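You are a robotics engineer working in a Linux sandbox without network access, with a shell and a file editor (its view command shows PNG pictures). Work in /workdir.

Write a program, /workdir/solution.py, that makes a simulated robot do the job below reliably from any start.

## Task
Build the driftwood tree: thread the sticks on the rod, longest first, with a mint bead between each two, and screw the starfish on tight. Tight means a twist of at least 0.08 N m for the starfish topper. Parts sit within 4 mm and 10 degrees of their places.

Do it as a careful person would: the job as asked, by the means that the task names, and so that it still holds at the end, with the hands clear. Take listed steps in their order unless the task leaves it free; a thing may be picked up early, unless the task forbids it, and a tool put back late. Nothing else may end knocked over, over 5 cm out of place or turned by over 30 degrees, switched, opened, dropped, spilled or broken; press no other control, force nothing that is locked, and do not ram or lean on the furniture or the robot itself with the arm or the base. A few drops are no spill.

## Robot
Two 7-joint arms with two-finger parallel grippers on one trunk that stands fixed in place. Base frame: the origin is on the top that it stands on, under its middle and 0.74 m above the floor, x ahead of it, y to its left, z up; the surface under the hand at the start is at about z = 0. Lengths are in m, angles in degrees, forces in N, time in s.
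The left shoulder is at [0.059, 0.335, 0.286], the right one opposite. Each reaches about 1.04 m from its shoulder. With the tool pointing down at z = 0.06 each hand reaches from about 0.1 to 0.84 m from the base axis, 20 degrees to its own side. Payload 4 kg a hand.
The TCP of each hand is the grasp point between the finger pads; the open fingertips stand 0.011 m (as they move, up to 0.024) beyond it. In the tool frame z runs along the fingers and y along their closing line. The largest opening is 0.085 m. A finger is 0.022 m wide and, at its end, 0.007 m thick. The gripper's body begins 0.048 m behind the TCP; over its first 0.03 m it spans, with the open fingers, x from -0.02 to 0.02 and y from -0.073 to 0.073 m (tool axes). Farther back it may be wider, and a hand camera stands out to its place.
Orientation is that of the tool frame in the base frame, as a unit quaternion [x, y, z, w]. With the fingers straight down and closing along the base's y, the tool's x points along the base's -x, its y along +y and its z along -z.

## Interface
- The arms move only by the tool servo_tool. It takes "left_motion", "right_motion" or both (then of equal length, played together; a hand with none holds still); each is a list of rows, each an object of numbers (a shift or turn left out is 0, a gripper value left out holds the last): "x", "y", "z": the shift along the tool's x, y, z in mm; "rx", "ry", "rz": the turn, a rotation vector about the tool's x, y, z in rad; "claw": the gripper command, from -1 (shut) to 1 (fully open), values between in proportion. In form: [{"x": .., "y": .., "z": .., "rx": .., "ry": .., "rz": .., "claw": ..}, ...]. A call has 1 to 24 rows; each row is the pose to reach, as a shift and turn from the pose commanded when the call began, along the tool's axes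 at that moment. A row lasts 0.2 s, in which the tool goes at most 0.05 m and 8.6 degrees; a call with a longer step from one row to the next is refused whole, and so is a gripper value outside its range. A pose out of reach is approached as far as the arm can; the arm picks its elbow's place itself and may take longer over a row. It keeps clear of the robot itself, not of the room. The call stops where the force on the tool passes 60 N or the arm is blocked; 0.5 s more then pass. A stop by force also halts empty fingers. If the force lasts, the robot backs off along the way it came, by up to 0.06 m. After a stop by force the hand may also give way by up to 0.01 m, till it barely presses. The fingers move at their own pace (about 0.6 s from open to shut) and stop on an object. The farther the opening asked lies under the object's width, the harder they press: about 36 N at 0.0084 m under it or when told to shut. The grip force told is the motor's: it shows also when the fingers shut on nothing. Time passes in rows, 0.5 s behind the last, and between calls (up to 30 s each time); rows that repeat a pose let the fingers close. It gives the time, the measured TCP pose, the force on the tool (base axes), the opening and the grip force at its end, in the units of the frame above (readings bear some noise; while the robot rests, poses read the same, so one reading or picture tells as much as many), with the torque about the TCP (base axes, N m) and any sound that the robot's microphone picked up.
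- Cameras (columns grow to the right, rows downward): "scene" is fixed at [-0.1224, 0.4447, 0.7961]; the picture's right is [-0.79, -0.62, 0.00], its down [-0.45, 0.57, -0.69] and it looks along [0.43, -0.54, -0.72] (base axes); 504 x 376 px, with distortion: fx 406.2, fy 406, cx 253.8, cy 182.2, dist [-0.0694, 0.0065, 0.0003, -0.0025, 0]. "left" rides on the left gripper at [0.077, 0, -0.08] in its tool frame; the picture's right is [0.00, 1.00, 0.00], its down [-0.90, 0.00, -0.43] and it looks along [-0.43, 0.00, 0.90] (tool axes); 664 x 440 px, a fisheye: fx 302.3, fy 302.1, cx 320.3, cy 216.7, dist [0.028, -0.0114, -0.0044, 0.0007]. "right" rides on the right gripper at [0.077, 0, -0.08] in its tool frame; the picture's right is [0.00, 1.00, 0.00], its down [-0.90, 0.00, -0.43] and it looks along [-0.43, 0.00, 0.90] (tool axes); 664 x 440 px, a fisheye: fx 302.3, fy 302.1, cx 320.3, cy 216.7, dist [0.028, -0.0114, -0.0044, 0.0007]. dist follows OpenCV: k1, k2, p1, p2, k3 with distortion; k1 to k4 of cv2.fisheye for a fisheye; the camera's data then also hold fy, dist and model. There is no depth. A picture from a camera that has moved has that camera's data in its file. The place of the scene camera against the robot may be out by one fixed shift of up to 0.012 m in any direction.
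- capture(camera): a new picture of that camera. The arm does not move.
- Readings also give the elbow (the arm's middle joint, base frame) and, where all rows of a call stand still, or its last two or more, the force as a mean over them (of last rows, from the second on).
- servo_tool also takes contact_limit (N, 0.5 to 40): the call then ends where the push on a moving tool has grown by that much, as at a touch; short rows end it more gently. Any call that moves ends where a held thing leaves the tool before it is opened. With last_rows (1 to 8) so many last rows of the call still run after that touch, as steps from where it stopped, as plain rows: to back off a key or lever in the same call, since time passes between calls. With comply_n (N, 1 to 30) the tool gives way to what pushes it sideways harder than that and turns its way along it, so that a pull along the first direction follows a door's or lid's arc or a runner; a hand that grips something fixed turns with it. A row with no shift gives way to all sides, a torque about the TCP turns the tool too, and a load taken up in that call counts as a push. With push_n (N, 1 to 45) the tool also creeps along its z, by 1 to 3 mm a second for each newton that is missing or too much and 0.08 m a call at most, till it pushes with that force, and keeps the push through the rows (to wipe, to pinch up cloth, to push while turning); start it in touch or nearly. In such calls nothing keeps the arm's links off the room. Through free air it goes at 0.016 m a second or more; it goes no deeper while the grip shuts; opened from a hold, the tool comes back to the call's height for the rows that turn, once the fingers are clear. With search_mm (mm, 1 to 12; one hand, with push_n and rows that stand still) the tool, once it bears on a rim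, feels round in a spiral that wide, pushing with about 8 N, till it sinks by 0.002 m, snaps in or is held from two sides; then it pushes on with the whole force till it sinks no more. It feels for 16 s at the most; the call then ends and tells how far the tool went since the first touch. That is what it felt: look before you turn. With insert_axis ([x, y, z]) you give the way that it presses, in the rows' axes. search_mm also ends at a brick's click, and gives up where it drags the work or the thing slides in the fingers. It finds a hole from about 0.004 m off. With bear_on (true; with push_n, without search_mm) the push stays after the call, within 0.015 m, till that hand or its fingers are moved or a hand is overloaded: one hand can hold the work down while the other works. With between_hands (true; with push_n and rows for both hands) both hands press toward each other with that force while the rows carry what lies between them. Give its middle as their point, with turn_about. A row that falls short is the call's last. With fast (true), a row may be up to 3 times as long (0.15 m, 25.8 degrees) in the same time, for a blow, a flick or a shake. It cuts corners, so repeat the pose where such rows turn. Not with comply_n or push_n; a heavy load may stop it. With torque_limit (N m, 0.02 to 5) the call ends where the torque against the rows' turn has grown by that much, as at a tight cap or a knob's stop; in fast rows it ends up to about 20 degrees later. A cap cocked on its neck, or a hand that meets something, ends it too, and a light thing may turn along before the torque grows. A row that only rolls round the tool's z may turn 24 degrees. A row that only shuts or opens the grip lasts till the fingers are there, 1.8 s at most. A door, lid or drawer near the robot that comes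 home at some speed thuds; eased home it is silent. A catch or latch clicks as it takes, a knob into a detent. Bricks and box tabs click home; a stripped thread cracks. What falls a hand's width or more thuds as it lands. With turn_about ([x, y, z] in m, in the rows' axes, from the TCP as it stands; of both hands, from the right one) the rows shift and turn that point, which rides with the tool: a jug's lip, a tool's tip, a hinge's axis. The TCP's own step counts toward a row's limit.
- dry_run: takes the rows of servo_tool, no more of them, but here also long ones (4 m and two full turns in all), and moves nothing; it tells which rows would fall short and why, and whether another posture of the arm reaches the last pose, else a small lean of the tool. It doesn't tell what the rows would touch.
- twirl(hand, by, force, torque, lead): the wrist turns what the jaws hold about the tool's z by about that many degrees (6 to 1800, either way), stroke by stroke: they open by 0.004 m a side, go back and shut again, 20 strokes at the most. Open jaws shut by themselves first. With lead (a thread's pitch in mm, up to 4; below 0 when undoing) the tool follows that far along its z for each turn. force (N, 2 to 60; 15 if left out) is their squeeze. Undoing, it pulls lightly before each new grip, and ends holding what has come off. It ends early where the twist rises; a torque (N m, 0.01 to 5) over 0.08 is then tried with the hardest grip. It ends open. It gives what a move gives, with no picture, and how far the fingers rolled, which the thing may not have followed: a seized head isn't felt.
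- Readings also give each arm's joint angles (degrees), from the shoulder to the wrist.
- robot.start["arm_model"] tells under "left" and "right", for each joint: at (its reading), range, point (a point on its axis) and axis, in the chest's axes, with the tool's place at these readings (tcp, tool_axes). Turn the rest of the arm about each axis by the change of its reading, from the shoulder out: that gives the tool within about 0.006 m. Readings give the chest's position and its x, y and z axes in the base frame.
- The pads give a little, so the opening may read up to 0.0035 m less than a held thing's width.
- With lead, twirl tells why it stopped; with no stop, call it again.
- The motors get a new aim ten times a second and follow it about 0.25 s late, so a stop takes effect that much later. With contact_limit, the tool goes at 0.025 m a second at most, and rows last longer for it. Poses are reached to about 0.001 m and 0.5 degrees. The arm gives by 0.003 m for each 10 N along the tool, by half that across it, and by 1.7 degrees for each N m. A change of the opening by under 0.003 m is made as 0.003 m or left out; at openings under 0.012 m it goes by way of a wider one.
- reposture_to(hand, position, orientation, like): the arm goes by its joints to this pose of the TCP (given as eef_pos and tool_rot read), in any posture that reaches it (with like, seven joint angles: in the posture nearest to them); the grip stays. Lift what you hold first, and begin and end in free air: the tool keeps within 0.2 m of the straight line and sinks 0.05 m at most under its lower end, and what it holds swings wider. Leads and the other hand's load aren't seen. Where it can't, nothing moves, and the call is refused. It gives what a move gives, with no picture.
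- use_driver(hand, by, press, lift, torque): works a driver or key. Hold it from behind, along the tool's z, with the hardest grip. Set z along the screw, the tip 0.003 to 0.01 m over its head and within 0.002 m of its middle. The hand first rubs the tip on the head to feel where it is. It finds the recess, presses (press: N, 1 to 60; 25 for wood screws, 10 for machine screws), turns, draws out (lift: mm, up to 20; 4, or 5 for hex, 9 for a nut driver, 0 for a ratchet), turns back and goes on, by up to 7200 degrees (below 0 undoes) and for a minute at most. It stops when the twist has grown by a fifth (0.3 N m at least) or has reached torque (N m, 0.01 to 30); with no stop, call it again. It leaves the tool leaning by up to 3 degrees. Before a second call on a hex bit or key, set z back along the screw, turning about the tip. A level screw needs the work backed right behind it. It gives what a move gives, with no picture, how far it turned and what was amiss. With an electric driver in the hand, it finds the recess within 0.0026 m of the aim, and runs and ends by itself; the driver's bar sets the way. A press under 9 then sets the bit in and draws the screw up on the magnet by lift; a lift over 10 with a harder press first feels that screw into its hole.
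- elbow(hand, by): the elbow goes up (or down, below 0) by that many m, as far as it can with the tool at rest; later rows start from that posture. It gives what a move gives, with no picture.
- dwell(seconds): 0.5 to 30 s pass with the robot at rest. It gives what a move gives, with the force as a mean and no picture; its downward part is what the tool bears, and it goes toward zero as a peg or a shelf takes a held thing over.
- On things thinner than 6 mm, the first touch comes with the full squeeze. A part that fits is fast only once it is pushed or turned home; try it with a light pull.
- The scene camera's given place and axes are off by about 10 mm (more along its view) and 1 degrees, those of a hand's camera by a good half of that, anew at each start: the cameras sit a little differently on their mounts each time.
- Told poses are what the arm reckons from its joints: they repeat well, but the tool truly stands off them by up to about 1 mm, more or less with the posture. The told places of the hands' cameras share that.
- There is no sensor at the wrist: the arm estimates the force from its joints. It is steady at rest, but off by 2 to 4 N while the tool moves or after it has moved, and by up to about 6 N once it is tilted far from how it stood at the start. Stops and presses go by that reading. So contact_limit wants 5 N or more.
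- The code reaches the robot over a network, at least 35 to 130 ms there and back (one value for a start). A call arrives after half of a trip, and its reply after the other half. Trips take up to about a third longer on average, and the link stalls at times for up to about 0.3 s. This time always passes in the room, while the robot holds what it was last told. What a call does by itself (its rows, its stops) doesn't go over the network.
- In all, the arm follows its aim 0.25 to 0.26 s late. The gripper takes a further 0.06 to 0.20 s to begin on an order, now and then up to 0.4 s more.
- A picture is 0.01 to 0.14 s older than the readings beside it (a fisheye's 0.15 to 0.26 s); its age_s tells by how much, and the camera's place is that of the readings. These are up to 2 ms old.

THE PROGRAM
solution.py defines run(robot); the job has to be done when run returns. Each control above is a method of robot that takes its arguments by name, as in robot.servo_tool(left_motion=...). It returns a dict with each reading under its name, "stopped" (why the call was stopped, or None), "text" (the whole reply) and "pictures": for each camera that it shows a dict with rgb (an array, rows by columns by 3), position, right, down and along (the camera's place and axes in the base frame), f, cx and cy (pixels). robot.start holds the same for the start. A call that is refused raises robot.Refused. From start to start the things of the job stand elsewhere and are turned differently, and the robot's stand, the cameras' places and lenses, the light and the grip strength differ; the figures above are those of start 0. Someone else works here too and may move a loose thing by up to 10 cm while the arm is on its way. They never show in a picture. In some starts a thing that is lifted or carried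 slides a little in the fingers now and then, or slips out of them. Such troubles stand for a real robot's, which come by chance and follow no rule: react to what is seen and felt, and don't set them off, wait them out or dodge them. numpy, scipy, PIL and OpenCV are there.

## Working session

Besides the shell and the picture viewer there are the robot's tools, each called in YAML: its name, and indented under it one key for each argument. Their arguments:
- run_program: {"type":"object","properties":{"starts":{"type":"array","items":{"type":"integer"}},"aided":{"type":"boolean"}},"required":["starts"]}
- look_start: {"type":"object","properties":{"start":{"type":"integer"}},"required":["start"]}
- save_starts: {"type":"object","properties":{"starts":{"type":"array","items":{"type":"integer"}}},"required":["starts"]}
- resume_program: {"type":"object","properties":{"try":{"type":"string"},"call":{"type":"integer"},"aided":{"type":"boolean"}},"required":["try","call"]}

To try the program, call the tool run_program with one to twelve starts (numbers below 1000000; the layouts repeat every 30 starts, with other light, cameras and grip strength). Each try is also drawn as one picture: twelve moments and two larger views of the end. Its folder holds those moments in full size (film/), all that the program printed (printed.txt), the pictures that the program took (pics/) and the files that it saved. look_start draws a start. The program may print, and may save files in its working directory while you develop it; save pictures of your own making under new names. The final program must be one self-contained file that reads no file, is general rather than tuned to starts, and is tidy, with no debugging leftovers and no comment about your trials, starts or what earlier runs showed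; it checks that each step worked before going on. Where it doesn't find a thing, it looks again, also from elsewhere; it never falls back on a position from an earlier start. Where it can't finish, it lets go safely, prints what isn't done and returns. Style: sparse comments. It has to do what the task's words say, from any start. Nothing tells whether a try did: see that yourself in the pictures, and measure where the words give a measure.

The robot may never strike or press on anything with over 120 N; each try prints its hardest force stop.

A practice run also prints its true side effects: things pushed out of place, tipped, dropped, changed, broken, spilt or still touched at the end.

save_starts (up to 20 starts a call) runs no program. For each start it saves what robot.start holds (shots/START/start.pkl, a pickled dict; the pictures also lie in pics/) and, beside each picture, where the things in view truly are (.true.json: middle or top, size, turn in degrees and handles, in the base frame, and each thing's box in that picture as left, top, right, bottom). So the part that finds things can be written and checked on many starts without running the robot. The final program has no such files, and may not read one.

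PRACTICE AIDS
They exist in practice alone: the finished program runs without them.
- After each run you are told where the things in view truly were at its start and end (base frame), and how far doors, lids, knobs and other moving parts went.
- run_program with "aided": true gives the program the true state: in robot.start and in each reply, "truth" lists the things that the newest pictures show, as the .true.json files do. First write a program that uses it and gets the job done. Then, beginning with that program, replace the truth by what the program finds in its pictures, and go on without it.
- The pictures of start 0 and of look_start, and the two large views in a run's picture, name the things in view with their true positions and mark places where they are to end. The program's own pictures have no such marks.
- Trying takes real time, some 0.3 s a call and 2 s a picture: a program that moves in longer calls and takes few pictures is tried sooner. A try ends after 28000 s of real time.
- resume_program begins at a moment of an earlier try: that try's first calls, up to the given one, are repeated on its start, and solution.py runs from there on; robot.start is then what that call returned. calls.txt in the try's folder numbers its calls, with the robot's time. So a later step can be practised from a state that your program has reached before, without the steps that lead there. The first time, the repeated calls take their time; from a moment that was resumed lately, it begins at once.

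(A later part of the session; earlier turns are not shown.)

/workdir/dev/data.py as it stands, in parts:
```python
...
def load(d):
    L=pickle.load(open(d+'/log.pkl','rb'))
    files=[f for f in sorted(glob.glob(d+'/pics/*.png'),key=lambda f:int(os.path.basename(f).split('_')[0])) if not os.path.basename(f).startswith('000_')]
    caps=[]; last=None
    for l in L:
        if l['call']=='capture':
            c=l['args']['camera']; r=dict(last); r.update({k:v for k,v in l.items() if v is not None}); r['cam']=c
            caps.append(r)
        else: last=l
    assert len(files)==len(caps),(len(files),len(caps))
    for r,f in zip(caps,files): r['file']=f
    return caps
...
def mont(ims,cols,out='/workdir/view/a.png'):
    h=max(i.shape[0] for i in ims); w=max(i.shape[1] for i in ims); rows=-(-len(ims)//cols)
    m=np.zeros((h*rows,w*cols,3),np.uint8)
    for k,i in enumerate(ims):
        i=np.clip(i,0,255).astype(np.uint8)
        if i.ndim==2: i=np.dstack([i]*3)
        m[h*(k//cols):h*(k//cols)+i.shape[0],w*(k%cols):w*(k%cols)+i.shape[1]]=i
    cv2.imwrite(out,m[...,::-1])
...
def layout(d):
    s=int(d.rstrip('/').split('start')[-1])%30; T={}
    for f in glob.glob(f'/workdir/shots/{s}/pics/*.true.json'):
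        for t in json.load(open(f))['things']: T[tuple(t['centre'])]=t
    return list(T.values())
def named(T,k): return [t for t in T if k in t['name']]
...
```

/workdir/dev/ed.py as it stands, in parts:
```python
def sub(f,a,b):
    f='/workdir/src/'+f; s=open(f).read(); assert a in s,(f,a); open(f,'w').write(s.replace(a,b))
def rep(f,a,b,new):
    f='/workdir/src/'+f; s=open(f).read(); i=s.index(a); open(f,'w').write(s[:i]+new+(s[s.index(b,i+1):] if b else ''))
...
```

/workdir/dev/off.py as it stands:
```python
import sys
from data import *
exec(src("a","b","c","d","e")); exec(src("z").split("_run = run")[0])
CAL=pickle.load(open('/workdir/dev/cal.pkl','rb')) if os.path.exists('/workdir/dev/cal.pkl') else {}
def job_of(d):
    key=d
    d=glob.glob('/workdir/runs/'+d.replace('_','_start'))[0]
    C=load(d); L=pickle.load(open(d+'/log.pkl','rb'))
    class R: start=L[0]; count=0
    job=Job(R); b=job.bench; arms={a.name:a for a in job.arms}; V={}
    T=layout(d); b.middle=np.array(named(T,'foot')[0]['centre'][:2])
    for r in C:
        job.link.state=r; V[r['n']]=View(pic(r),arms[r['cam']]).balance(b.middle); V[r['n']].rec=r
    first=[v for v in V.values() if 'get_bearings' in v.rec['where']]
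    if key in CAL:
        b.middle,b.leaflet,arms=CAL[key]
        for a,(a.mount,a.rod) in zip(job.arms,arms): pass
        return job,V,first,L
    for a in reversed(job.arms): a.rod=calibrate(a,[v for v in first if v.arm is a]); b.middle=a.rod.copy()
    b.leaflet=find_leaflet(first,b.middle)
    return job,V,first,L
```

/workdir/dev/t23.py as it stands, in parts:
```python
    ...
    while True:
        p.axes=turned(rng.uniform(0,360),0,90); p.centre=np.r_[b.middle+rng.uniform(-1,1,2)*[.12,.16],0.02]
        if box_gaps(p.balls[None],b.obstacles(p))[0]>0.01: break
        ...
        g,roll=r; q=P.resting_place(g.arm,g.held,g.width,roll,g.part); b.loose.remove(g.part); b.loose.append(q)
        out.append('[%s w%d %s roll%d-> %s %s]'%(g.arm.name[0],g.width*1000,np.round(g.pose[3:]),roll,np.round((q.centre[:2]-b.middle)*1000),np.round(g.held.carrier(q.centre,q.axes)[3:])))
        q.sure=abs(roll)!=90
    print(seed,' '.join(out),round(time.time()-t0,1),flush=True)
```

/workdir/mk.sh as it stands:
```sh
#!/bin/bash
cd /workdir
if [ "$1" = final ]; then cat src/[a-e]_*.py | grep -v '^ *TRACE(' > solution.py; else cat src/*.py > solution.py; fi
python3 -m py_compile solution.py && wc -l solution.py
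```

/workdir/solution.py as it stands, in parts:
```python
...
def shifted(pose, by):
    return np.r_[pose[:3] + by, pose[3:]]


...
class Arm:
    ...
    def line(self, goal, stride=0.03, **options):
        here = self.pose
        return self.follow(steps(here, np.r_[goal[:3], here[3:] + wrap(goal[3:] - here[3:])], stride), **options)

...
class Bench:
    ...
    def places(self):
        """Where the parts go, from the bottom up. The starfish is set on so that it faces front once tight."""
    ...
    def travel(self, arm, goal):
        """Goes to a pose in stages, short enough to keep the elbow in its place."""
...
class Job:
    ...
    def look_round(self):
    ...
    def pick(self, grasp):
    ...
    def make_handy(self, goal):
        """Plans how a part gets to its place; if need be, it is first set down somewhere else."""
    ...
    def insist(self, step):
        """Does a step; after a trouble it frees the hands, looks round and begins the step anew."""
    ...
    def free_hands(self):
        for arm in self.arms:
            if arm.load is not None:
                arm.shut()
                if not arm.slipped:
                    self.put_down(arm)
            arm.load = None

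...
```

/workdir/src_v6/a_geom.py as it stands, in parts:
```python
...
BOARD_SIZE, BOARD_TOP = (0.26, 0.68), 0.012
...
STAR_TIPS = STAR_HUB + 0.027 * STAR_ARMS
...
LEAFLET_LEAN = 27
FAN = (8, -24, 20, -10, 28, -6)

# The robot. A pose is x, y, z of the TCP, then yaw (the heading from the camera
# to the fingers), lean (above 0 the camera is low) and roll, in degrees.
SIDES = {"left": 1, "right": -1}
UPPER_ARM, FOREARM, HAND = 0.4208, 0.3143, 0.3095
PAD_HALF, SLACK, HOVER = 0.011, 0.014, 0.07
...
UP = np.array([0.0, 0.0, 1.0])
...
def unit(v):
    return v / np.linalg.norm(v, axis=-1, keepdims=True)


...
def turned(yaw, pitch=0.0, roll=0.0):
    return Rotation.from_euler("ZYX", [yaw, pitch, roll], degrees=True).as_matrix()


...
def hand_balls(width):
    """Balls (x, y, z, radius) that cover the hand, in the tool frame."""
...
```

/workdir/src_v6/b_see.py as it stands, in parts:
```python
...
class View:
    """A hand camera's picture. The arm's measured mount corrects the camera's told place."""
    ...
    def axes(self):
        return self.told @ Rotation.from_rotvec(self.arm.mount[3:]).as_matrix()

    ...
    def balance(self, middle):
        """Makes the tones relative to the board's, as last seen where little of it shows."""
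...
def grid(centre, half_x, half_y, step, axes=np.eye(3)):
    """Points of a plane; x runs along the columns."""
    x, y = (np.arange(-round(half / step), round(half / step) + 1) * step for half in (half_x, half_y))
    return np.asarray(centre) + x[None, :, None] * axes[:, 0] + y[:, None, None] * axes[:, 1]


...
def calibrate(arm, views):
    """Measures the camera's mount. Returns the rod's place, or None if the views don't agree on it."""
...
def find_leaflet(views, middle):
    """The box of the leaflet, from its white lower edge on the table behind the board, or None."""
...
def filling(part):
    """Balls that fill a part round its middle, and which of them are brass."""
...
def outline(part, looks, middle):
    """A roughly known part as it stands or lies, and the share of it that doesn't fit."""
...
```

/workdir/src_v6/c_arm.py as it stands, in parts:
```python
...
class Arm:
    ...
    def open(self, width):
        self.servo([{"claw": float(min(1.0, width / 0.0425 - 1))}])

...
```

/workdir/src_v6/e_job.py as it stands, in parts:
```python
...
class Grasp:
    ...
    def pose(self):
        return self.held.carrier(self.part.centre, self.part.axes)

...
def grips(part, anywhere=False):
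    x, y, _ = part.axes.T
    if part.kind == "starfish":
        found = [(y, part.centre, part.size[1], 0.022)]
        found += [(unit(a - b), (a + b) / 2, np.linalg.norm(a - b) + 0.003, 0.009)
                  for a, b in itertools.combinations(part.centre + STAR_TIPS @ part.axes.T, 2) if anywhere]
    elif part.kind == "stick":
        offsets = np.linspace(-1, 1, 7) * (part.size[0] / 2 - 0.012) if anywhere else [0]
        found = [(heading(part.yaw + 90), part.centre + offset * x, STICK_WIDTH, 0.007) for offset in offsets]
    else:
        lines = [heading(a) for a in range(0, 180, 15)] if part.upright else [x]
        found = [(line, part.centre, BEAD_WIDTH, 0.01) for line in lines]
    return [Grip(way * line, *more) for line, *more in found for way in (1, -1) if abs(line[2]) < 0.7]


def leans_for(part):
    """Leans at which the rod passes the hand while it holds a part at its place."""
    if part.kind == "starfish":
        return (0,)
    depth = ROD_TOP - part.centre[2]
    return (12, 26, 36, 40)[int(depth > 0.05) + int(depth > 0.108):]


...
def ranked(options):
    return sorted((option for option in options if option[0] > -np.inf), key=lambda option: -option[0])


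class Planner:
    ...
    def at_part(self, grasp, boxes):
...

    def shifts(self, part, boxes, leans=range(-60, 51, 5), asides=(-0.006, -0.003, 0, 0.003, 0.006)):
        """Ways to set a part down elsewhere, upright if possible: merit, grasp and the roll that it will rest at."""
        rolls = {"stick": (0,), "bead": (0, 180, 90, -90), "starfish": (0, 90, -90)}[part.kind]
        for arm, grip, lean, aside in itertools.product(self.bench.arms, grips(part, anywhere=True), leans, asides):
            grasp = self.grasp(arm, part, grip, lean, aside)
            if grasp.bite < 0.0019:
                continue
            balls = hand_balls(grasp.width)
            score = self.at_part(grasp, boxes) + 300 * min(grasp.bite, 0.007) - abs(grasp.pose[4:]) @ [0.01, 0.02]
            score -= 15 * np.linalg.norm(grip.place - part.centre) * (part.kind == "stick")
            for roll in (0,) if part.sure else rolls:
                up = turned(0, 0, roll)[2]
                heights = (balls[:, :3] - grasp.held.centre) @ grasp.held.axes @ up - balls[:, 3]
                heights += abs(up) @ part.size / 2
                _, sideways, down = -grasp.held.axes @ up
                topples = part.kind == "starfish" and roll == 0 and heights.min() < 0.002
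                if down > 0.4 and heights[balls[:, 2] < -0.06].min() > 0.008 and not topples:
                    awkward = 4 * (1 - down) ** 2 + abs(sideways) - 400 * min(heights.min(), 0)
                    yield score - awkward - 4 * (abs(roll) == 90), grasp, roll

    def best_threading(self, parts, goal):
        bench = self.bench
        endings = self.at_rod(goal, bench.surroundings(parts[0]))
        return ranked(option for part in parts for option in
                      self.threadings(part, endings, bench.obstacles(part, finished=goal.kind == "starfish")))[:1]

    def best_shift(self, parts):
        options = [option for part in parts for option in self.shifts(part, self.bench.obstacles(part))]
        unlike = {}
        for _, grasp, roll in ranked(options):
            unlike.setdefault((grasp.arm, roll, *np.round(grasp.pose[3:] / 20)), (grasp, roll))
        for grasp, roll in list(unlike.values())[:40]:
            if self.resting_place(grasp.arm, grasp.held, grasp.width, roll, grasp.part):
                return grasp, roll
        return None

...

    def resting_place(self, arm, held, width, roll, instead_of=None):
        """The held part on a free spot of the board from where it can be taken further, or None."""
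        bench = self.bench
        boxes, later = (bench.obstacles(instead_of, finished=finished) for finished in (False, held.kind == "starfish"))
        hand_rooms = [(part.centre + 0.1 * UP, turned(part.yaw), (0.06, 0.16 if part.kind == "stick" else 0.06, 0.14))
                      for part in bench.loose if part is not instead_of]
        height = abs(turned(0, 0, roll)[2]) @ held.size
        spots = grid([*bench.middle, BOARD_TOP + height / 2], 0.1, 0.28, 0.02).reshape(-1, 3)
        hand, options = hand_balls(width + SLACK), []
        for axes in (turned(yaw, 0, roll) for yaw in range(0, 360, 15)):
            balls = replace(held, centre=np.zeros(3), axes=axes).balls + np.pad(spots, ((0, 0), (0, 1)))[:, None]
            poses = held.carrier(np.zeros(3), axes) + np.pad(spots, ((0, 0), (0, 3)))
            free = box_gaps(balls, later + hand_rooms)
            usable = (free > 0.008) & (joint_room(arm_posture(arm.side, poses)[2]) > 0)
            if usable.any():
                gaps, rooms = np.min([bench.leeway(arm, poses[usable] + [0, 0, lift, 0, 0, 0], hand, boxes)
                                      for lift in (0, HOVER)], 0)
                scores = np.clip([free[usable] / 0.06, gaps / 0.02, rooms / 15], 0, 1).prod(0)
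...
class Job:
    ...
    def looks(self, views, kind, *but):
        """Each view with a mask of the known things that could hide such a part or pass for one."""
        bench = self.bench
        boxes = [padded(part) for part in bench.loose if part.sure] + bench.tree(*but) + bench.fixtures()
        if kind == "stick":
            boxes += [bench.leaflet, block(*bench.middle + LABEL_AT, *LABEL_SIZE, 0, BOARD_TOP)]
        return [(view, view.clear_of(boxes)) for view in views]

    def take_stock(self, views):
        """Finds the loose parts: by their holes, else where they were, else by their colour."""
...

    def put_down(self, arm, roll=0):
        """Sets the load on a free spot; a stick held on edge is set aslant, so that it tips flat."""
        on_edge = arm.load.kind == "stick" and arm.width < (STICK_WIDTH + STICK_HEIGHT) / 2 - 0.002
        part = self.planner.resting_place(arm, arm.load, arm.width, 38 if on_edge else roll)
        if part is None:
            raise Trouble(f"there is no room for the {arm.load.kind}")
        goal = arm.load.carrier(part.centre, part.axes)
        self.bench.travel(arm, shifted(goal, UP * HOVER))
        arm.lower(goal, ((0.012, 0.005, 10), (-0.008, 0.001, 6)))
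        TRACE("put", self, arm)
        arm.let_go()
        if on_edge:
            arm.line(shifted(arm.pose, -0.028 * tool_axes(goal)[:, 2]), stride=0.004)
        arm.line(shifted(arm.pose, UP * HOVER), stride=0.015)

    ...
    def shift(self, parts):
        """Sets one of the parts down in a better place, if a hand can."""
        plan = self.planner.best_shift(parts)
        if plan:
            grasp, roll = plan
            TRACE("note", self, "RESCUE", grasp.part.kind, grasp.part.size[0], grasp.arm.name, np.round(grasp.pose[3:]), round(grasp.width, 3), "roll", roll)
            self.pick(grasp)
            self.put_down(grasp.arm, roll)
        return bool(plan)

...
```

run_program:
  starts: [170,143]
  aided: true

```text
start 170: the program ran to its end; ended at 1245 s after 654 calls; force stops 0; side effects: none; picture: runs/037_start170/film.png
truly, at the start (base frame, m): driftwood stick middle [0.293, 0.245, 0.019], turned -88.0 degrees; mint barrel bead middle [0.358, -0.155, 0.02], turned -90.0 degrees; driftwood stick middle [0.237, -0.185, 0.019], turned -92.0 degrees; mint barrel bead middle [0.358, -0.21, 0.02], turned -90.0 degrees; driftwood stick middle [0.409, 0.235, 0.019], turned -93.0 degrees; mint barrel bead middle [0.358, -0.265, 0.02], turned -90.0 degrees; driftwood stick middle [0.216, 0.22, 0.019], turned 61.0 degrees; mint barrel bead middle [0.413, -0.18, 0.02], turned -90.0 degrees; driftwood stick middle [0.298, -0.205, 0.019], turned -86.0 degrees; mint barrel bead middle [0.413, -0.24, 0.02], turned -90.0 degrees; driftwood stick middle [0.348, 0.165, 0.019], turned 110.0 degrees; starfish topper middle [0.48, -0.122, 0.025], turned 79.0 degrees; driftwood tree leaflet middle [0.583, 0.026, 0.133], turned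 -90.0 degrees; slate tree foot middle [0.318, 0.03, 0.115], turned -90.0 degrees; driftwood project board middle [0.318, 0.03, 0.011], turned -90.0 degrees
truly, at the end (base frame, m): driftwood stick middle [0.318, 0.03, 0.059], turned -84.0 degrees; mint barrel bead middle [0.318, 0.03, 0.073], turned -97.0 degrees; driftwood stick middle [0.318, 0.03, 0.087], turned -116.0 degrees; mint barrel bead middle [0.319, 0.029, 0.131], turned -99.0 degrees; driftwood stick middle [0.317, 0.029, 0.116], turned 110.0 degrees; driftwood stick middle [0.318, 0.029, 0.145], turned 81.0 degrees; driftwood stick middle [0.318, 0.03, 0.174], turned -65.0 degrees; driftwood stick middle [0.318, 0.03, 0.203], turned 83.0 degrees; starfish topper middle [0.318, 0.03, 0.242], turned -85.0 degrees
  #648 stroke last 29.55514155166179 None 0.43 [(0.242, -84.0)]
The tree is built and the starfish is tight.

start 143: the program ran to its end; ended at 918 s after 434 calls; force stops 0; side effects: none; picture: runs/037_start143/film.png
truly, at the start (base frame, m): driftwood stick middle [0.243, 0.295, 0.019], turned -88.0 degrees; mint barrel bead middle [0.308, -0.105, 0.02], turned -90.0 degrees; driftwood stick middle [0.187, -0.135, 0.019], turned -92.0 degrees; mint barrel bead middle [0.308, -0.16, 0.02], turned -90.0 degrees; driftwood stick middle [0.359, 0.285, 0.019], turned -93.0 degrees; mint barrel bead middle [0.308, -0.215, 0.02], turned -90.0 degrees; driftwood stick middle [0.183, 0.28, 0.019], turned -87.0 degrees; mint barrel bead middle [0.363, -0.13, 0.02], turned -90.0 degrees; driftwood stick middle [0.248, -0.155, 0.019], turned -86.0 degrees; mint barrel bead middle [0.363, -0.19, 0.02], turned -90.0 degrees; driftwood stick middle [0.301,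 0.23, 0.019], turned -93.0 degrees; starfish topper middle [0.391, 0.038, 0.044], turned -116.0 degrees; driftwood tree leaflet middle [0.531, 0.11, 0.133], turned -91.0 degrees; slate tree foot middle [0.268, 0.08, 0.115], turned -90.0 degrees; driftwood project board middle [0.268, 0.08, 0.011], turned -90.0 degrees
truly, at the end (base frame, m): driftwood stick middle [0.268, 0.08, 0.059], turned -84.0 degrees; mint barrel bead middle [0.268, 0.079, 0.073], turned -92.0 degrees; driftwood stick middle [0.267, 0.081, 0.087], turned -115.0 degrees; mint barrel bead middle [0.268, 0.079, 0.131], turned -96.0 degrees; driftwood stick middle [0.266, 0.079, 0.116], turned 109.0 degrees; mint barrel bead middle [0.268, 0.079, 0.189], turned -96.0 degrees; driftwood stick middle [0.269, 0.08, 0.145], turned -101.0 degrees; mint barrel bead middle [0.268, 0.08, 0.102], turned -89.0 degrees; driftwood stick middle [0.268, 0.08, 0.174], turned -64.0 degrees; mint barrel bead middle [0.267, 0.079, 0.16], turned -90.0 degrees; driftwood stick middle [0.268, 0.079, 0.203], turned -97.0 degrees; starfish topper middle [0.268, 0.079, 0.242], turned -85.0 degrees
  #427 stroke last 5.489817387647236 None 0.33 [(0.242, -85.0)]
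The tree is built and the starfish is tight.
```

```bash
cd /workdir; grep -E "TROUBLE|RESCUE|inspected|put:" runs/037_start170/out.txt | cut -c1-150; cat runs/036_start170/pics/100_right.json; python3 - <<'E'
import glob,json,os,numpy as np
for f in sorted(glob.glob('/workdir/runs/036_start170/pics/*.json'),key=lambda f:int(os.path.basename(f).split('_')[0])):
    j=json.load(open(f))
    if j['position'][2]<0.26: print(os.path.basename(f)[:-5],np.round(np.array(j['position'])*1000),end='; ')
E
```

```text
  #73 inspected: true-est [ 0.  -0.5 -1.7] yaw -1 tilt 53
  #73 RESCUE starfish 0.054 right [ -2.  34. -13.] 0.035 roll 90
  #92 put: true-est [ 3.5  0.4 -9.4] yaw -44 tilt 73
  #148 inspected: true-est [0.9 0.1 0.7] yaw 1 tilt 91
  #148 RESCUE starfish 0.054 left [160.  10.  -6.] 0.035 roll 90
  #161 put: true-est [ 0.4 -0.2 -0.5] yaw 3 tilt 90
  #222 inspected: true-est [ 0.3 -0.7  0.7] yaw -1 tilt 91
  #222 RESCUE starfish 0.054 left [140.  35.   9.] 0.035 roll 0
  #238 put: true-est [ 1.2  0.1 -1.9] yaw 2 tilt 4
  #363 TROUBLE the bead is not between the fingers
{"position": [0.352, -0.0964, 0.1214], "right": [0.1672, 0.966, -0.1969], "down": [0.5163, 0.0844, 0.8523], "along": [0.8399, -0.2442, -0.4847], "f": 302.3, "cx": 320.3, "cy": 216.7, "fy": 302.1, "dist": [0.028, -0.0114, -0.0044, 0.0007], "model": "fisheye", "age_s": 0.218}068_right [536. -67. 223.]; 075_right [423. -67. 224.]; 078_right [ 424. -179.  225.]; 088_right [ 536. -181.  224.]; 100_right [352. -96. 121.]; 156_left [393. 380. 215.]; 159_left [286. 340. 216.]; 172_left [325. 234. 214.]; 176_left [431. 273. 216.]; 185_right [375. 290. 214.]; 230_left [360. 392. 216.]; 234_left [273. 319. 217.]; 244_left [347. 231. 218.]; 249_left [432. 306. 217.]; 255_left [493. 317. 115.]; 300_left [331. 390. 218.];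 310_left [276. 292. 220.]; 313_left [373. 234. 219.]; 318_left [430. 333. 219.]; 324_left [492. 318. 113.]; 369_left [306. 377. 219.]; 379_left [286. 266. 219.]; 383_left [398. 247. 219.]; 390_left [417. 359. 219.]; 396_left [414. 289. 180.]; 447_left [293. 354. 217.]; 457_left [312. 241. 217.]; 463_left [423. 260. 218.]; 469_left [404. 372. 217.]; 474_left [470. 223. 113.]; 513_left [280. 328. 217.]; 522_left [338. 230. 216.]; 527_left [435. 286. 216.]; 533_left [379. 384. 217.]; 539_left [421. 298. 180.]; 586_left [278. 301. 213.]; 589_left [365. 228. 213.]; 596_left [438. 315. 213.]; 603_left [352. 387. 214.]; 615_right [376. 294. 212.]; 652_left [278. 281. 218.]; 655_left [384. 242. 218.]; 662_left [423. 349. 219.]; 668_left [317. 387. 219.]; 673_left [491. 320. 115.]; 717_left [257. 259. 222.]; 721_left [370. 260. 221.]; 729_left [370. 373. 221.]; 734_left [256. 372. 221.]; 742_left [422. 206. 109.]; 778_left [291. 246. 218.]; 783_left [398. 284. 218.]; 790_left [359. 390. 219.]; 794_left [252. 350. 218.]; 801_left [468. 295. 109.]; 861_right [316. 129. 130.]; 865_right [317. 130.  58.]; 880_right [ 471. -282.  128.]; 884_right [ 473. -283.   59.]; 910_left [240. -68. 128.]; 914_left [241. -68.  59.]; 940_right [ 390. -269.  128.]; 944_right [ 390. -269.   60.]; 968_left [412. 345. 148.]; 972_left [413. 343.  78.]; 997_right [ 388. -317.  148.]; 1001_right [ 386. -316.   78.]; 1048_right [ 441. -195.  148.]; 1052_right [ 441. -195.   78.]; 1071_left [160. 115. 129.]; 1075_left [156. 118.  59.]; 1096_right [ 455. -320.  148.]; 1100_right [ 455. -321.   77.]; 1116_right [ 290. -110.  171.]; 1120_right [ 289. -110.  101.]; 1135_right [ 413. -144.  170.]; 1139_right [ 414. -145.  101.]; 1153_right [318. 256. 170.]; 1157_right [316. 256. 101.]; 1176_left [472.  34. 196.];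 1180_left [471.  35. 127.]; 
```

```bash
cd /workdir/dev; python3 - <<'E'
from data import *
ims=[]
for n in (255,324,396,474,539,673):
    im=cv2.imread('/workdir/runs/036_start170/pics/%d_left.png'%n)[...,::-1][60:360,150:500]; im=cv2.resize(im,None,fx=1.2,fy=1.2); cv2.putText(im,str(n),(4,14),0,0.5,(255,0,0),1); ims.append(im)
mont(ims,3)
E
sed -n 253,264p ../runs/036_start170/calls.txt
```

```text
253 450.5 s capture
254 457.2 s servo_tool
255 459.0 s servo_tool
256 460.6 s servo_tool
257 462.1 s servo_tool
258 463.7 s servo_tool
259 465.1 s servo_tool
260 466.5 s servo_tool
261 468.3 s servo_tool
262 469.0 s servo_tool
263 469.6 s capture
264 471.0 s servo_tool
```

View /workdir/view/a.png

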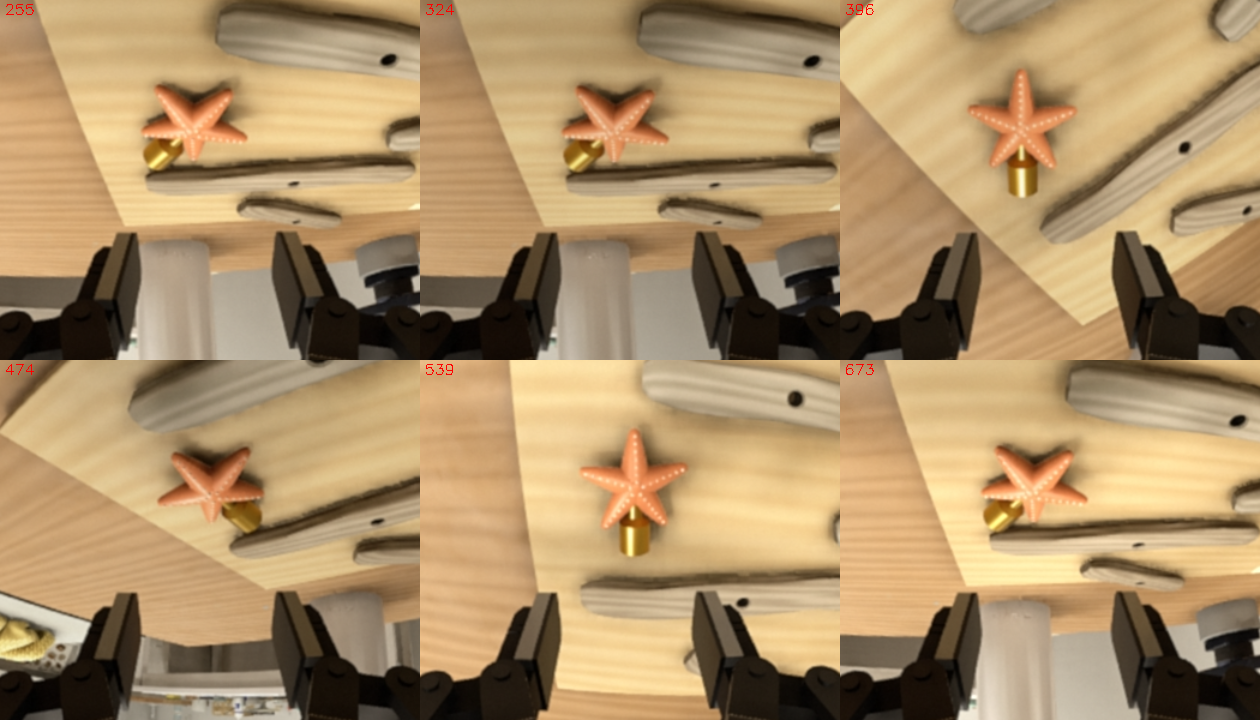

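```bash
cd /workdir/dev; cat > fin.py <<'E'
from off import *
def job_final(d):
    d=glob.glob('/workdir/runs/'+d.replace('_','_start'))[0]
    st=pickle.load(open(f'/workdir/shots/0/start.pkl','rb'))
    class R: start=st; count=0
    job=Job(R); b=job.bench; arms={a.name:a for a in job.arms}; V={}
    T=layout(d); b.middle=np.array(named(T,'foot')[0]['centre'][:2])
    def view(n):
        f=glob.glob(d+'/pics/%03d_*.png'%n)[0]; p=json.load(open(f[:-3]+'json')); p['rgb']=cv2.imread(f)[...,::-1].copy()
        return View(p,arms[f[:-4].split('_')[-1]]).balance(b.middle)
    ns=sorted(int(os.path.basename(f).split('_')[0]) for f in glob.glob(d+'/pics/*.png'))
    first=[view(n) for n in [n for n in ns if n][:10]]
    for a in reversed(job.arms): a.rod=calibrate(a,[v for v in first if v.arm is a]); b.middle=a.rod.copy()
    b.leaflet=find_leaflet(first,b.middle)
    return job,view,first,ns
E
cat > t24.py <<'E'
from fin import *
job,view,first,ns=job_final('036_170'); b=job.bench; P=job.planner
print([a.mount*1000 for a in job.arms],b.middle)
job.take_stock(first)
p=[p for p in b.loose if p.kind=='starfish'][0]
for g in [(230,234,244,249),(300,310,313,318),(369,379,383,390),(447,457,463,469),(778,783,790,794)]:
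    p.centre=np.array([.353,.312,.02]); p.sure=False
    f,m=outline(p,job.looks([view(n) for n in g],'starfish'),b.middle)
    print((f.centre+STAR_TIPS@f.axes.T)[:,2]*1000)
    p.centre,p.axes=f.centre,f.axes
    gr,roll=P.best_shift([p]); print(gr.pose*[1000,1000,1000,1,1,1],gr.width,gr.bite,roll)
E
timeout 500 python3 t24.py
```

```text
[array([-1.21,  2.48, -6.75, -0.3 ,  9.73, 10.81]), array([-1.92,  2.44, -7.87,  2.15,  2.41,  2.68])] [0.32 0.03]
  fit starfish [ 479.1 -122.7   24.4] [92. -7. 59.] False misfit 0.27
  #0 stock bea22(40,-184) bea22(40,-239) bea22(95,-209) bea22(95,-269) bea22(40,-294) sta54(161,-152,T59) sti65(30,135) sti90(-19,-234) sti115(-101,190) sti140(90,204) sti165(-79,-214) sti190(-23,215)
  fit starfish [351.7 312.4  19.1] [56. 13. 95.] False misfit 0.20
[16.78 12.44 16.96 24.09 23.98]
[ 382.82  312.     32.65 -179.9    39.94    3.73] 0.03474040362379354 0.0035000000047092326 0
  fit starfish [351.6 312.6  18.5] [56. 13. 95.] False misfit 0.22
[16.1  11.62 16.27 23.63 23.52]
[ 382.64  312.25   31.9  -180.     39.93    4.06] 0.03474040362379358 0.0035000000047092326 0
  fit starfish [351.6 312.6  19.2] [56. 14. 95.] False misfit 0.18
[16.74 12.19 16.92 24.38 24.27]
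[382.69 312.23  32.51 179.84  39.92   4.22] 0.03474040362379353 0.0035000000047092326 0
  fit starfish [356.7 307.3  18.7] [ 89. -13.  95.] False misfit 0.22
[16.26 23.6  23.74 16.48 11.85]
[382.44 289.98  32.1  145.29  39.94  -3.88] 0.03474040362379352 0.0035000000047092326 0
  fit starfish [324.2 318.5  17.9] [116.  13.  94.] False misfit 0.23
[16.06 11.49 15.51 22.56 22.9 ]
[357.6  316.99  36.77 161.46  44.52  10.47] 0.034740403623793534 0.0035000000050502524 0
```

```bash
cd /workdir/dev; cat > /tmp/e.py <<'E'
from ed import *
sub(E,'''        found = [(y, part.centre, part.size[1], 0.022)]
        found += [(unit(a - b), (a + b) / 2, np.linalg.norm(a - b) + 0.003, 0.009)
                  for a, b in itertools.combinations(part.centre + STAR_TIPS @ part.axes.T, 2) if anywhere]
''','''        tips = part.centre + STAR_TIPS @ part.axes.T
        if not part.upright:
            tips = np.delete(tips, tips[:, 2].argmin(), 0)  # it rests on that one
        found = [(y, part.centre, part.size[1], 0.022)]
        found += [(unit(a - b), (a + b) / 2, np.linalg.norm(a - b) + 0.003, 0.009)
                  for a, b in itertools.combinations(tips, 2) if anywhere]
''')
E
grep -q "it rests on that one" ../src/e_job.py || PYTHONPATH=. python3 /tmp/e.py
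python3 - <<'E'
s=open('t23.py').read()
if 'rock' not in s:
    s=s.replace("p.axes=turned(rng.uniform(0,360),0,90)","p.axes=turned(rng.uniform(0,360),rng.choice([-12,12]),94)")
    s=s.replace("        q.sure=abs(roll)!=90\n","        q.sure=abs(roll)!=90\n        if not q.sure: q.axes=turned(q.yaw,rng.choice([-12,12]),np.sign(roll)*94)  # rock\n")
    open('t23.py','w').write(s)
E
(timeout 560 python3 t23.py 1 2 3 4 5 6 13 14 > /tmp/a.txt & (timeout 100 python3 p2.py 18 20; timeout 460 python3 t23.py 7 8 9 10 11 12 15 16) > /tmp/b.txt; wait); cat /tmp/a.txt /tmp/b.txt
```

```text
1 [-113.   81.] 147 [l w34 [-165.   40.    9.] roll0-> [100.  60.] [-164.  -38.  -49.]] 3.0
2 [112.  59.] 152 [l w34 [-75.  40.  -9.] roll0-> [100. -80.] [134. -38.  49.]] 3.3
3 [104. -94.] -122 [r w54 [-141.   -0.    0.] roll90-> [ 100. -140.] [132.  13.  -0.]] [r w54 [-48.  -0.   0.] roll90-> [100. -80.] [-168.  -13.    0.]] [r w34 [77. 40.  9.] roll0-> [ 100. -100.] [-134.  -38.  -49.]] 22.5
4 [ 114. -134.] -20 [l w34 [27. 40.  9.] roll0-> [100.  60.] [-164.  -38.  -49.]] 3.5
5 [120.  49.] 16 [l w54 [35. -0.  0.] roll90-> [100.  80.] [ 48. -13.  -0.]] [l w54 [-132.   -0.    0.] roll90-> [100.  80.] [-132.   13.    0.]] [l w34 [78. 35.  9.] roll0-> [100.  40.] [-169.  -41.  -52.]] 21.5
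6 [-108.  -94.] -62 [r w34 [-152.    5.   -7.] roll90-> [ 40. 280.] [-0.  9.  5.]] [l w34 [136.  45.  10.] roll0-> [100.  60.] [-159.  -35.  -46.]] 20.9
13 [107.  36.] 27 [l w34 [76. 35.  9.] roll0-> [100.  40.] [-169.  -41.  -52.]] 3.0
14 [102.  81.] 56 [l w34 [-177.   -5.   -7.] roll90-> [ -20. -140.] [-144.   -1.    5.]] [r w34 [-137.   40.   -9.] roll0-> [ 100. -120.] [164. -38.  49.]] 15.6
18 [0.27 0.03] [R11 l w34 [136.  -0.   0.] roll0-> [100.  40.] [-168.  -37.  -47.] 5s] 11:l134/0>163(6.2) 8.1
20 [0.32 0.03] [R11 r w34 [143.  14. -16.] roll0-> [100.  80.] [-135.  -33.  -41.] 5s] 11:l165/0>163(6.3) 8.1
7 [117. -91.] -136 [r w54 [-154.   -0.    0.] roll90-> [ 100. -140.] [132.  13.  -0.]] [r w54 [-48.  -0.   0.] roll90-> [100. -80.] [-168.  -13.    0.]] [r w34 [157.   5.  -7.] roll90-> [100.  80.] [-69.   9.   5.]] [l w34 [76.  5. -7.] roll90-> [ 100. -140.] [60.  9.  5.]] [r w54 [-48.  -0.   0.] roll90-> [100. -80.] [-168.  -13.    0.]] [r w34 [157.   5.  -7.] roll90-> [100.  80.] [-69.   9.   5.]] 63.0
8 [109.  70.] 18 [l w54 [37. -0.  0.] roll90-> [ -20. -140.] [108. -13.  -0.]] [r w34 [-137.   40.   -9.] roll0-> [ 100. -120.] [164. -38.  49.]] 11.7
9 [-119.  106.] 23 [l w34 [152.  10.  -7.] roll90-> [ 100. -140.] [140.  14.   5.]] [r w34 [143.  10.  -7.] roll90-> [100.  80.] [-70.  14.   5.]] [l w34 [76.  5. -7.] roll90-> [ 100. -140.] [60.  9.  5.]] [r w34 [-77.  40.  -9.] roll0-> [ 100. -120.] [164. -38.  49.]] 33.6
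10 [113.   6.] -52 [l w54 [109.  -0.   0.] roll90-> [ 100. -140.] [-168.  -13.    0.]] [r w34 [157.  -0.  -7.] roll90-> [ -20. -140.] [-144.    4.    5.]] [r w34 [136.  45.  10.] roll0-> [100.  80.] [-129.  -35.  -46.]] 27.7
11 [ 103. -137.] 53 [r w54 [-108.   -0.    0.] roll90-> [100.  80.] [ 3. 13.  0.]] [l w34 [76.  5. -7.] roll90-> [ 100. -140.] [60.  9.  5.]] [r w34 [-77.  40.  -9.] roll0-> [ 100. -120.] [164. -38.  49.]] 28.5
12 [ 107. -117.] -85 [r w34 [-36.  30.   8.] roll0-> [100.  80.] [-144.  -44.  -55.]] 3.0
15 [114.  90.] 124 [l w54 [106.  -0.   0.] roll90-> [ 100. -140.] [12. 13. -0.]] [r w54 [-132.   -0.    0.] roll90-> [100.  80.] [ 3. 13.  0.]] [l w34 [-64.  30.  -8.] roll0-> [100.  20.] [129. -44.  55.]] 25.4
16 [ -22. -116.] 107 [r w34 [153.  49.  11.] roll0-> [100.  80.] [-125.  -31.  -44.]] 3.1
```

```bash
cd /workdir/dev; cat > /tmp/e.py <<'E'
from ed import *
rep(E,'    def shifts(self','    def best_threading','''    def shifts(self, part, boxes, leans=range(-60, 51, 5), asides=(-0.006, -0.003, 0, 0.003, 0.006)):
        """Ways to set a part down elsewhere, upright if possible: merit, grasp and the tilt that it will rest at."""
        rests = [(tilt, resting(part, tilt)) for tilt in ([UPRIGHT] if part.sure else RESTS[part.kind])]
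        for arm, grip, lean, aside in itertools.product(self.bench.arms, grips(part, anywhere=True), leans, asides):
            grasp = self.grasp(arm, part, grip, lean, aside)
            if grasp.bite < 0.0019:
                continue
            balls = hand_balls(grasp.width)
            score = self.at_part(grasp, boxes) + 300 * min(grasp.bite, 0.007) - abs(grasp.pose[4:]) @ [0.01, 0.02]
            score -= 15 * np.linalg.norm(grip.place - part.centre) * (part.kind == "stick")
            for tilt, rest in rests:
                up = grasp.held.axes @ rest.axes[2]
                heights = rest.centre[2] + (balls[:, :3] - grasp.held.centre) @ up - balls[:, 3]
                _, sideways, down = -up
                topples = part.kind == "starfish" and rest.upright and heights.min() < 0.002
                if down > 0.4 and heights[balls[:, 2] < -0.06].min() > 0.008 and not topples:
                    awkward = 4 * (1 - down) ** 2 + abs(sideways) - 400 * min(heights.min(), 0)
                    yield score - awkward - 4 * (not rest.upright), grasp, tilt

''')
sub(E,'''        for _, grasp, roll in ranked(options):
            unlike.setdefault((grasp.arm, roll, *np.round(grasp.pose[3:] / 20)), (grasp, roll))
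        for grasp, roll in list(unlike.values())[:40]:
            if self.resting_place(grasp.arm, grasp.held, grasp.width, roll, grasp.part):
                return grasp, roll
''','''        for _, grasp, tilt in ranked(options):
            unlike.setdefault((grasp.arm, tilt, *np.round(grasp.pose[3:] / 20)), (grasp, tilt))
        for grasp, tilt in list(unlike.values())[:40]:
            if self.resting_place(grasp.arm, grasp.held, grasp.width, tilt, grasp.part):
                return grasp, tilt
''')
sub(E,'def resting_place(self, arm, held, width, roll, instead_of=None):','def resting_place(self, arm, held, width, tilt, instead_of=None):')
sub(E,'''        height = abs(turned(0, 0, roll)[2]) @ held.size
        spots = grid([*bench.middle, BOARD_TOP + height / 2], 0.1, 0.28, 0.02).reshape(-1, 3)
''','''        spots = grid([*bench.middle, BOARD_TOP], 0.1, 0.28, 0.02).reshape(-1, 3) + resting(held, tilt).centre
''')
sub(E,'turned(yaw, 0, roll) for yaw in range(0, 360, 15)','turned(yaw, *tilt) for yaw in range(0, 360, 15)')
sub(E,'def put_down(self, arm, roll=0):','def put_down(self, arm, tilt=UPRIGHT):')
sub(E,'38 if on_edge else roll)','(0, 38) if on_edge else tilt)')
sub(E,'grasp, roll = plan','grasp, tilt = plan')
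sub(E,'"roll", roll)','"tilt", tilt)')
sub(E,'self.put_down(grasp.arm, roll)','self.put_down(grasp.arm, tilt)')
sub(E,'def leans_for(part):','''def resting(part, tilt):
    """The part as it rests on level 0 at a pitch and roll."""
    balls, axes = filling(part)[0], turned(0, *tilt)
    return replace(part, centre=UP * (balls[:, 3] - balls[:, :3] @ axes[2]).max(), axes=axes)


def leans_for(part):''')
sub(A,'''FAN = (8, -24, 20, -10, 28, -6)
''','''FAN = (8, -24, 20, -10, 28, -6)
UPRIGHT = (0, 0)  # pitch and roll, as in RESTS: the ways in which a part can rest on the board
RESTS = {"stick": [UPRIGHT],
         "bead": [UPRIGHT, (0, 180), (0, 90), (0, -90)],
         "starfish": [UPRIGHT, (12, 93), (-12, 93), (12, -93), (-12, -93)]}
''')
E
PYTHONPATH=. python3 /tmp/e.py; grep -n "roll" ../src/e_job.py
python3 - <<'E'
import re
for f in ('t23.py','p2.py'):
    s=open(f).read()
    s=s.replace("roll%d->","%s->").replace("q.sure=abs(roll)!=90","q.sure=bool(q.upright)")
    s=re.sub(r".*# rock\n","",s)
    open(f,'w').write(s)
E
(timeout 560 python3 t23.py 1 2 3 4 5 6 13 14 17 18 19 20 21 22 > /tmp/a.txt & (timeout 100 python3 p2.py 18 20; timeout 460 python3 t23.py 7 8 9 10 11 12 15 16 23 24 25) > /tmp/b.txt; wait); cat /tmp/a.txt /tmp/b.txt
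```

```text
46:    """The part as it rests on level 0 at a pitch and roll."""
1 [-113.   81.] 147 [l w34 [-165.   40.    9.] (0, 0)-> [100.  60.] [-164.  -38.  -49.]] 3.0
2 [112.  59.] 152 [l w34 [-75.  40.  -9.] (0, 0)-> [100. -80.] [134. -38.  49.]] 3.2
3 [104. -94.] -122 [r w54 [-176.   -0.   -2.] (12, 93)-> [100. -80.] [-9.  1. -3.]] [r w34 [92. 45.  9.] (0, 0)-> [ 100. -100.] [-128.  -34.  -46.]] 15.7
4 [ 114. -134.] -20 [l w34 [27. 40.  9.] (0, 0)-> [100.  60.] [-164.  -38.  -49.]] 3.4
5 [120.  49.] 16 [l w54 [70. -0. -2.] (-12, 93)-> [ 100. -140.] [24. -1. -3.]] [r w34 [104.  50. -10.] (0, 0)-> [ 100. -120.] [154. -30.  43.]] 13.0
6 [-108.  -94.] -62 [r w54 [-116.    5.   -2.] (12, 93)-> [100. -80.] [-8.  6. -3.]] [r w34 [92. 45.  9.] (0, 0)-> [100.  80.] [-128.  -34.  -46.]] 19.6
13 [107.  36.] 27 [l w34 [76. 35.  9.] (0, 0)-> [100.  40.] [-169.  -41.  -52.]] 3.1
14 [102.  81.] 56 [l w34 [-176.   -0.   -7.] (-12, 93)-> [ 40. 280.] [-83.  -1.  -6.]] [l w34 [-76.  50. -10.] (0, 0)-> [100. -80.] [124. -30.  43.]] 16.4
17 [-116.  -79.] -139 [r w34 [-50.  -0.  -7.] (-12, 93)-> [100.  80.] [-135.   -1.   -7.]] [l w34 [-91.  50. -10.] (0, 0)-> [100. -80.] [124. -30.  43.]] 16.5
18 [104.  70.] -21 [l w54 [-147.   -0.    2.] (-12, 93)-> [ 40. 280.] [-171.    1.    3.]] [l w34 [88. 45. -9.] (0, 0)-> [100. -80.] [128. -34.  46.]] 16.7
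19 [ 100. -145.] -127 [r w54 [179.  -0.  -2.] (12, 93)-> [100. -80.] [-9.  1. -3.]] [r w34 [92. 45.  9.] (0, 0)-> [ 100. -100.] [-128.  -34.  -46.]] 15.3
20 [117.  32.] 114 [l w54 [-119.   -0.    2.] (12, 93)-> [100. -80.] [-174.   -1.    3.]] [r w34 [106.  50.  10.] (0, 0)-> [100.  80.] [-124.  -30.  -43.]] 15.7
21 [115. -25.] -132 [r w54 [173.  -0.  -2.] (12, 93)-> [100. -80.] [-9.  1. -3.]] [r w34 [92. 45.  9.] (0, 0)-> [ 100. -100.] [-128.  -34.  -46.]] 15.9
22 [ -19. -127.] 77 [r w34 [-149.   40.   -9.] (0, 0)-> [ 100. -120.] [164. -38.  49.]] 3.5
18 [0.27 0.03] [R11 l w34 [136.  -0.   0.] (0, 0)-> [100.  40.] [-168.  -37.  -47.] 4s] 11:l134/0>163(6.2) 7.7
20 [0.32 0.03] [R11 r w34 [143.  14. -16.] (0, 0)-> [100.  80.] [-135.  -33.  -41.] 5s] 11:l165/0>163(6.3) 8.1
7 [117. -91.] -136 [r w54 [170.  -0.  -2.] (12, 93)-> [100. -80.] [-9.  1. -3.]] [r w34 [92. 45.  9.] (0, 0)-> [ 100. -100.] [-128.  -34.  -46.]] 15.7
8 [109.  70.] 18 [l w54 [-108.   -0.    2.] (-12, 93)-> [ 40. 280.] [-171.    1.    3.]] [l w34 [88. 45. -9.] (0, 0)-> [100. -80.] [128. -34.  46.]] 18.3
9 [-119.  106.] 23 [l w34 [152.  10.  -7.] (-12, 93)-> [ -20. -140.] [-142.    9.   -7.]] [r w34 [-137.   45.   -9.] (0, 0)-> [ 100. -120.] [158. -34.  46.]] 15.7
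10 [113.   6.] -52 [l w54 [73. -0.  2.] (12, 93)-> [100. -80.] [-174.   -1.    3.]] [r w34 [106.  50.  10.] (0, 0)-> [100.  80.] [-124.  -30.  -43.]] 15.8
11 [ 103. -137.] 53 [r w54 [-73.  -0.   2.] (-12, 93)-> [ 100. -140.] [-156.    1.    3.]] [r w34 [104.  50. -10.] (0, 0)-> [ 100. -120.] [154. -30.  43.]] 16.0
12 [ 107. -117.] -85 [r w34 [-36.  30.   8.] (0, 0)-> [100.  80.] [-144.  -44.  -55.]] 3.0
15 [114.  90.] 124 [l w54 [-109.   -0.    2.] (12, 93)-> [100. -80.] [-174.   -1.    3.]] [r w34 [107.  45.   9.] (0, 0)-> [ 100. -100.] [-128.  -34.  -46.]] 12.0
16 [ -22. -116.] 107 [r w34 [153.  49.  11.] (0, 0)-> [100.  80.] [-125.  -31.  -44.]] 3.1
23 [-105.  -15.] 125 [r w34 [-2. -5. -7.] (12, 93)-> [ 100. -140.] [-82.  -4.  -6.]] [r w34 [91. 50. 10.] (0, 0)-> [ 100. -100.] [-124.  -30.  -43.]] 15.4
24 [ 106. -150.] 147 [r w54 [-86.  -0.   2.] (12, 93)-> [100. -80.] [-174.   -1.    3.]] [r w34 [106.  50.  10.] (0, 0)-> [100.  80.] [-124.  -30.  -43.]] 16.1
25 [  10. -135.] 35 [r w34 [-92.  -0.  -7.] (12, 93)-> [ 100. -140.] [-67.   1.  -6.]] [r w34 [106.  50.  10.] (0, 0)-> [ 100. -100.] [-124.  -30.  -43.]] 18.5
```

```bash
cd /workdir; cat > dev/stars.txt <<'E'

def FAKE(job):
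    def build():
        b = job.bench; rng = np.random.default_rng(int(abs(b.middle).sum() * 1e6))
        for k in range(4):
            _, g, yaw = job.insist(lambda: job.make_handy(b.places[-1]))
            print("STANDING", k)
            if k == 3: break
            try:
                job.pick(g); arm = g.arm
                goal = np.r_[b.middle + [rng.uniform(0.085, 0.1), rng.choice([-1, 1]) * rng.uniform(0.09, 0.13)], 0.095, arm.pose[3] + rng.uniform(-30, 30), rng.uniform(-15, 15), rng.choice([-25, 25])]
                b.travel(arm, goal); arm.open(0.085); arm.load = None
                arm.line(shifted(arm.pose, UP * 0.08))
            except Trouble as e:
                print("drop failed", e); job.free_hands()
            job.look_round()
    job.build = build
E
./mk.sh; cat dev/stars.txt >> solution.py
```

```text
1756 solution.py
```

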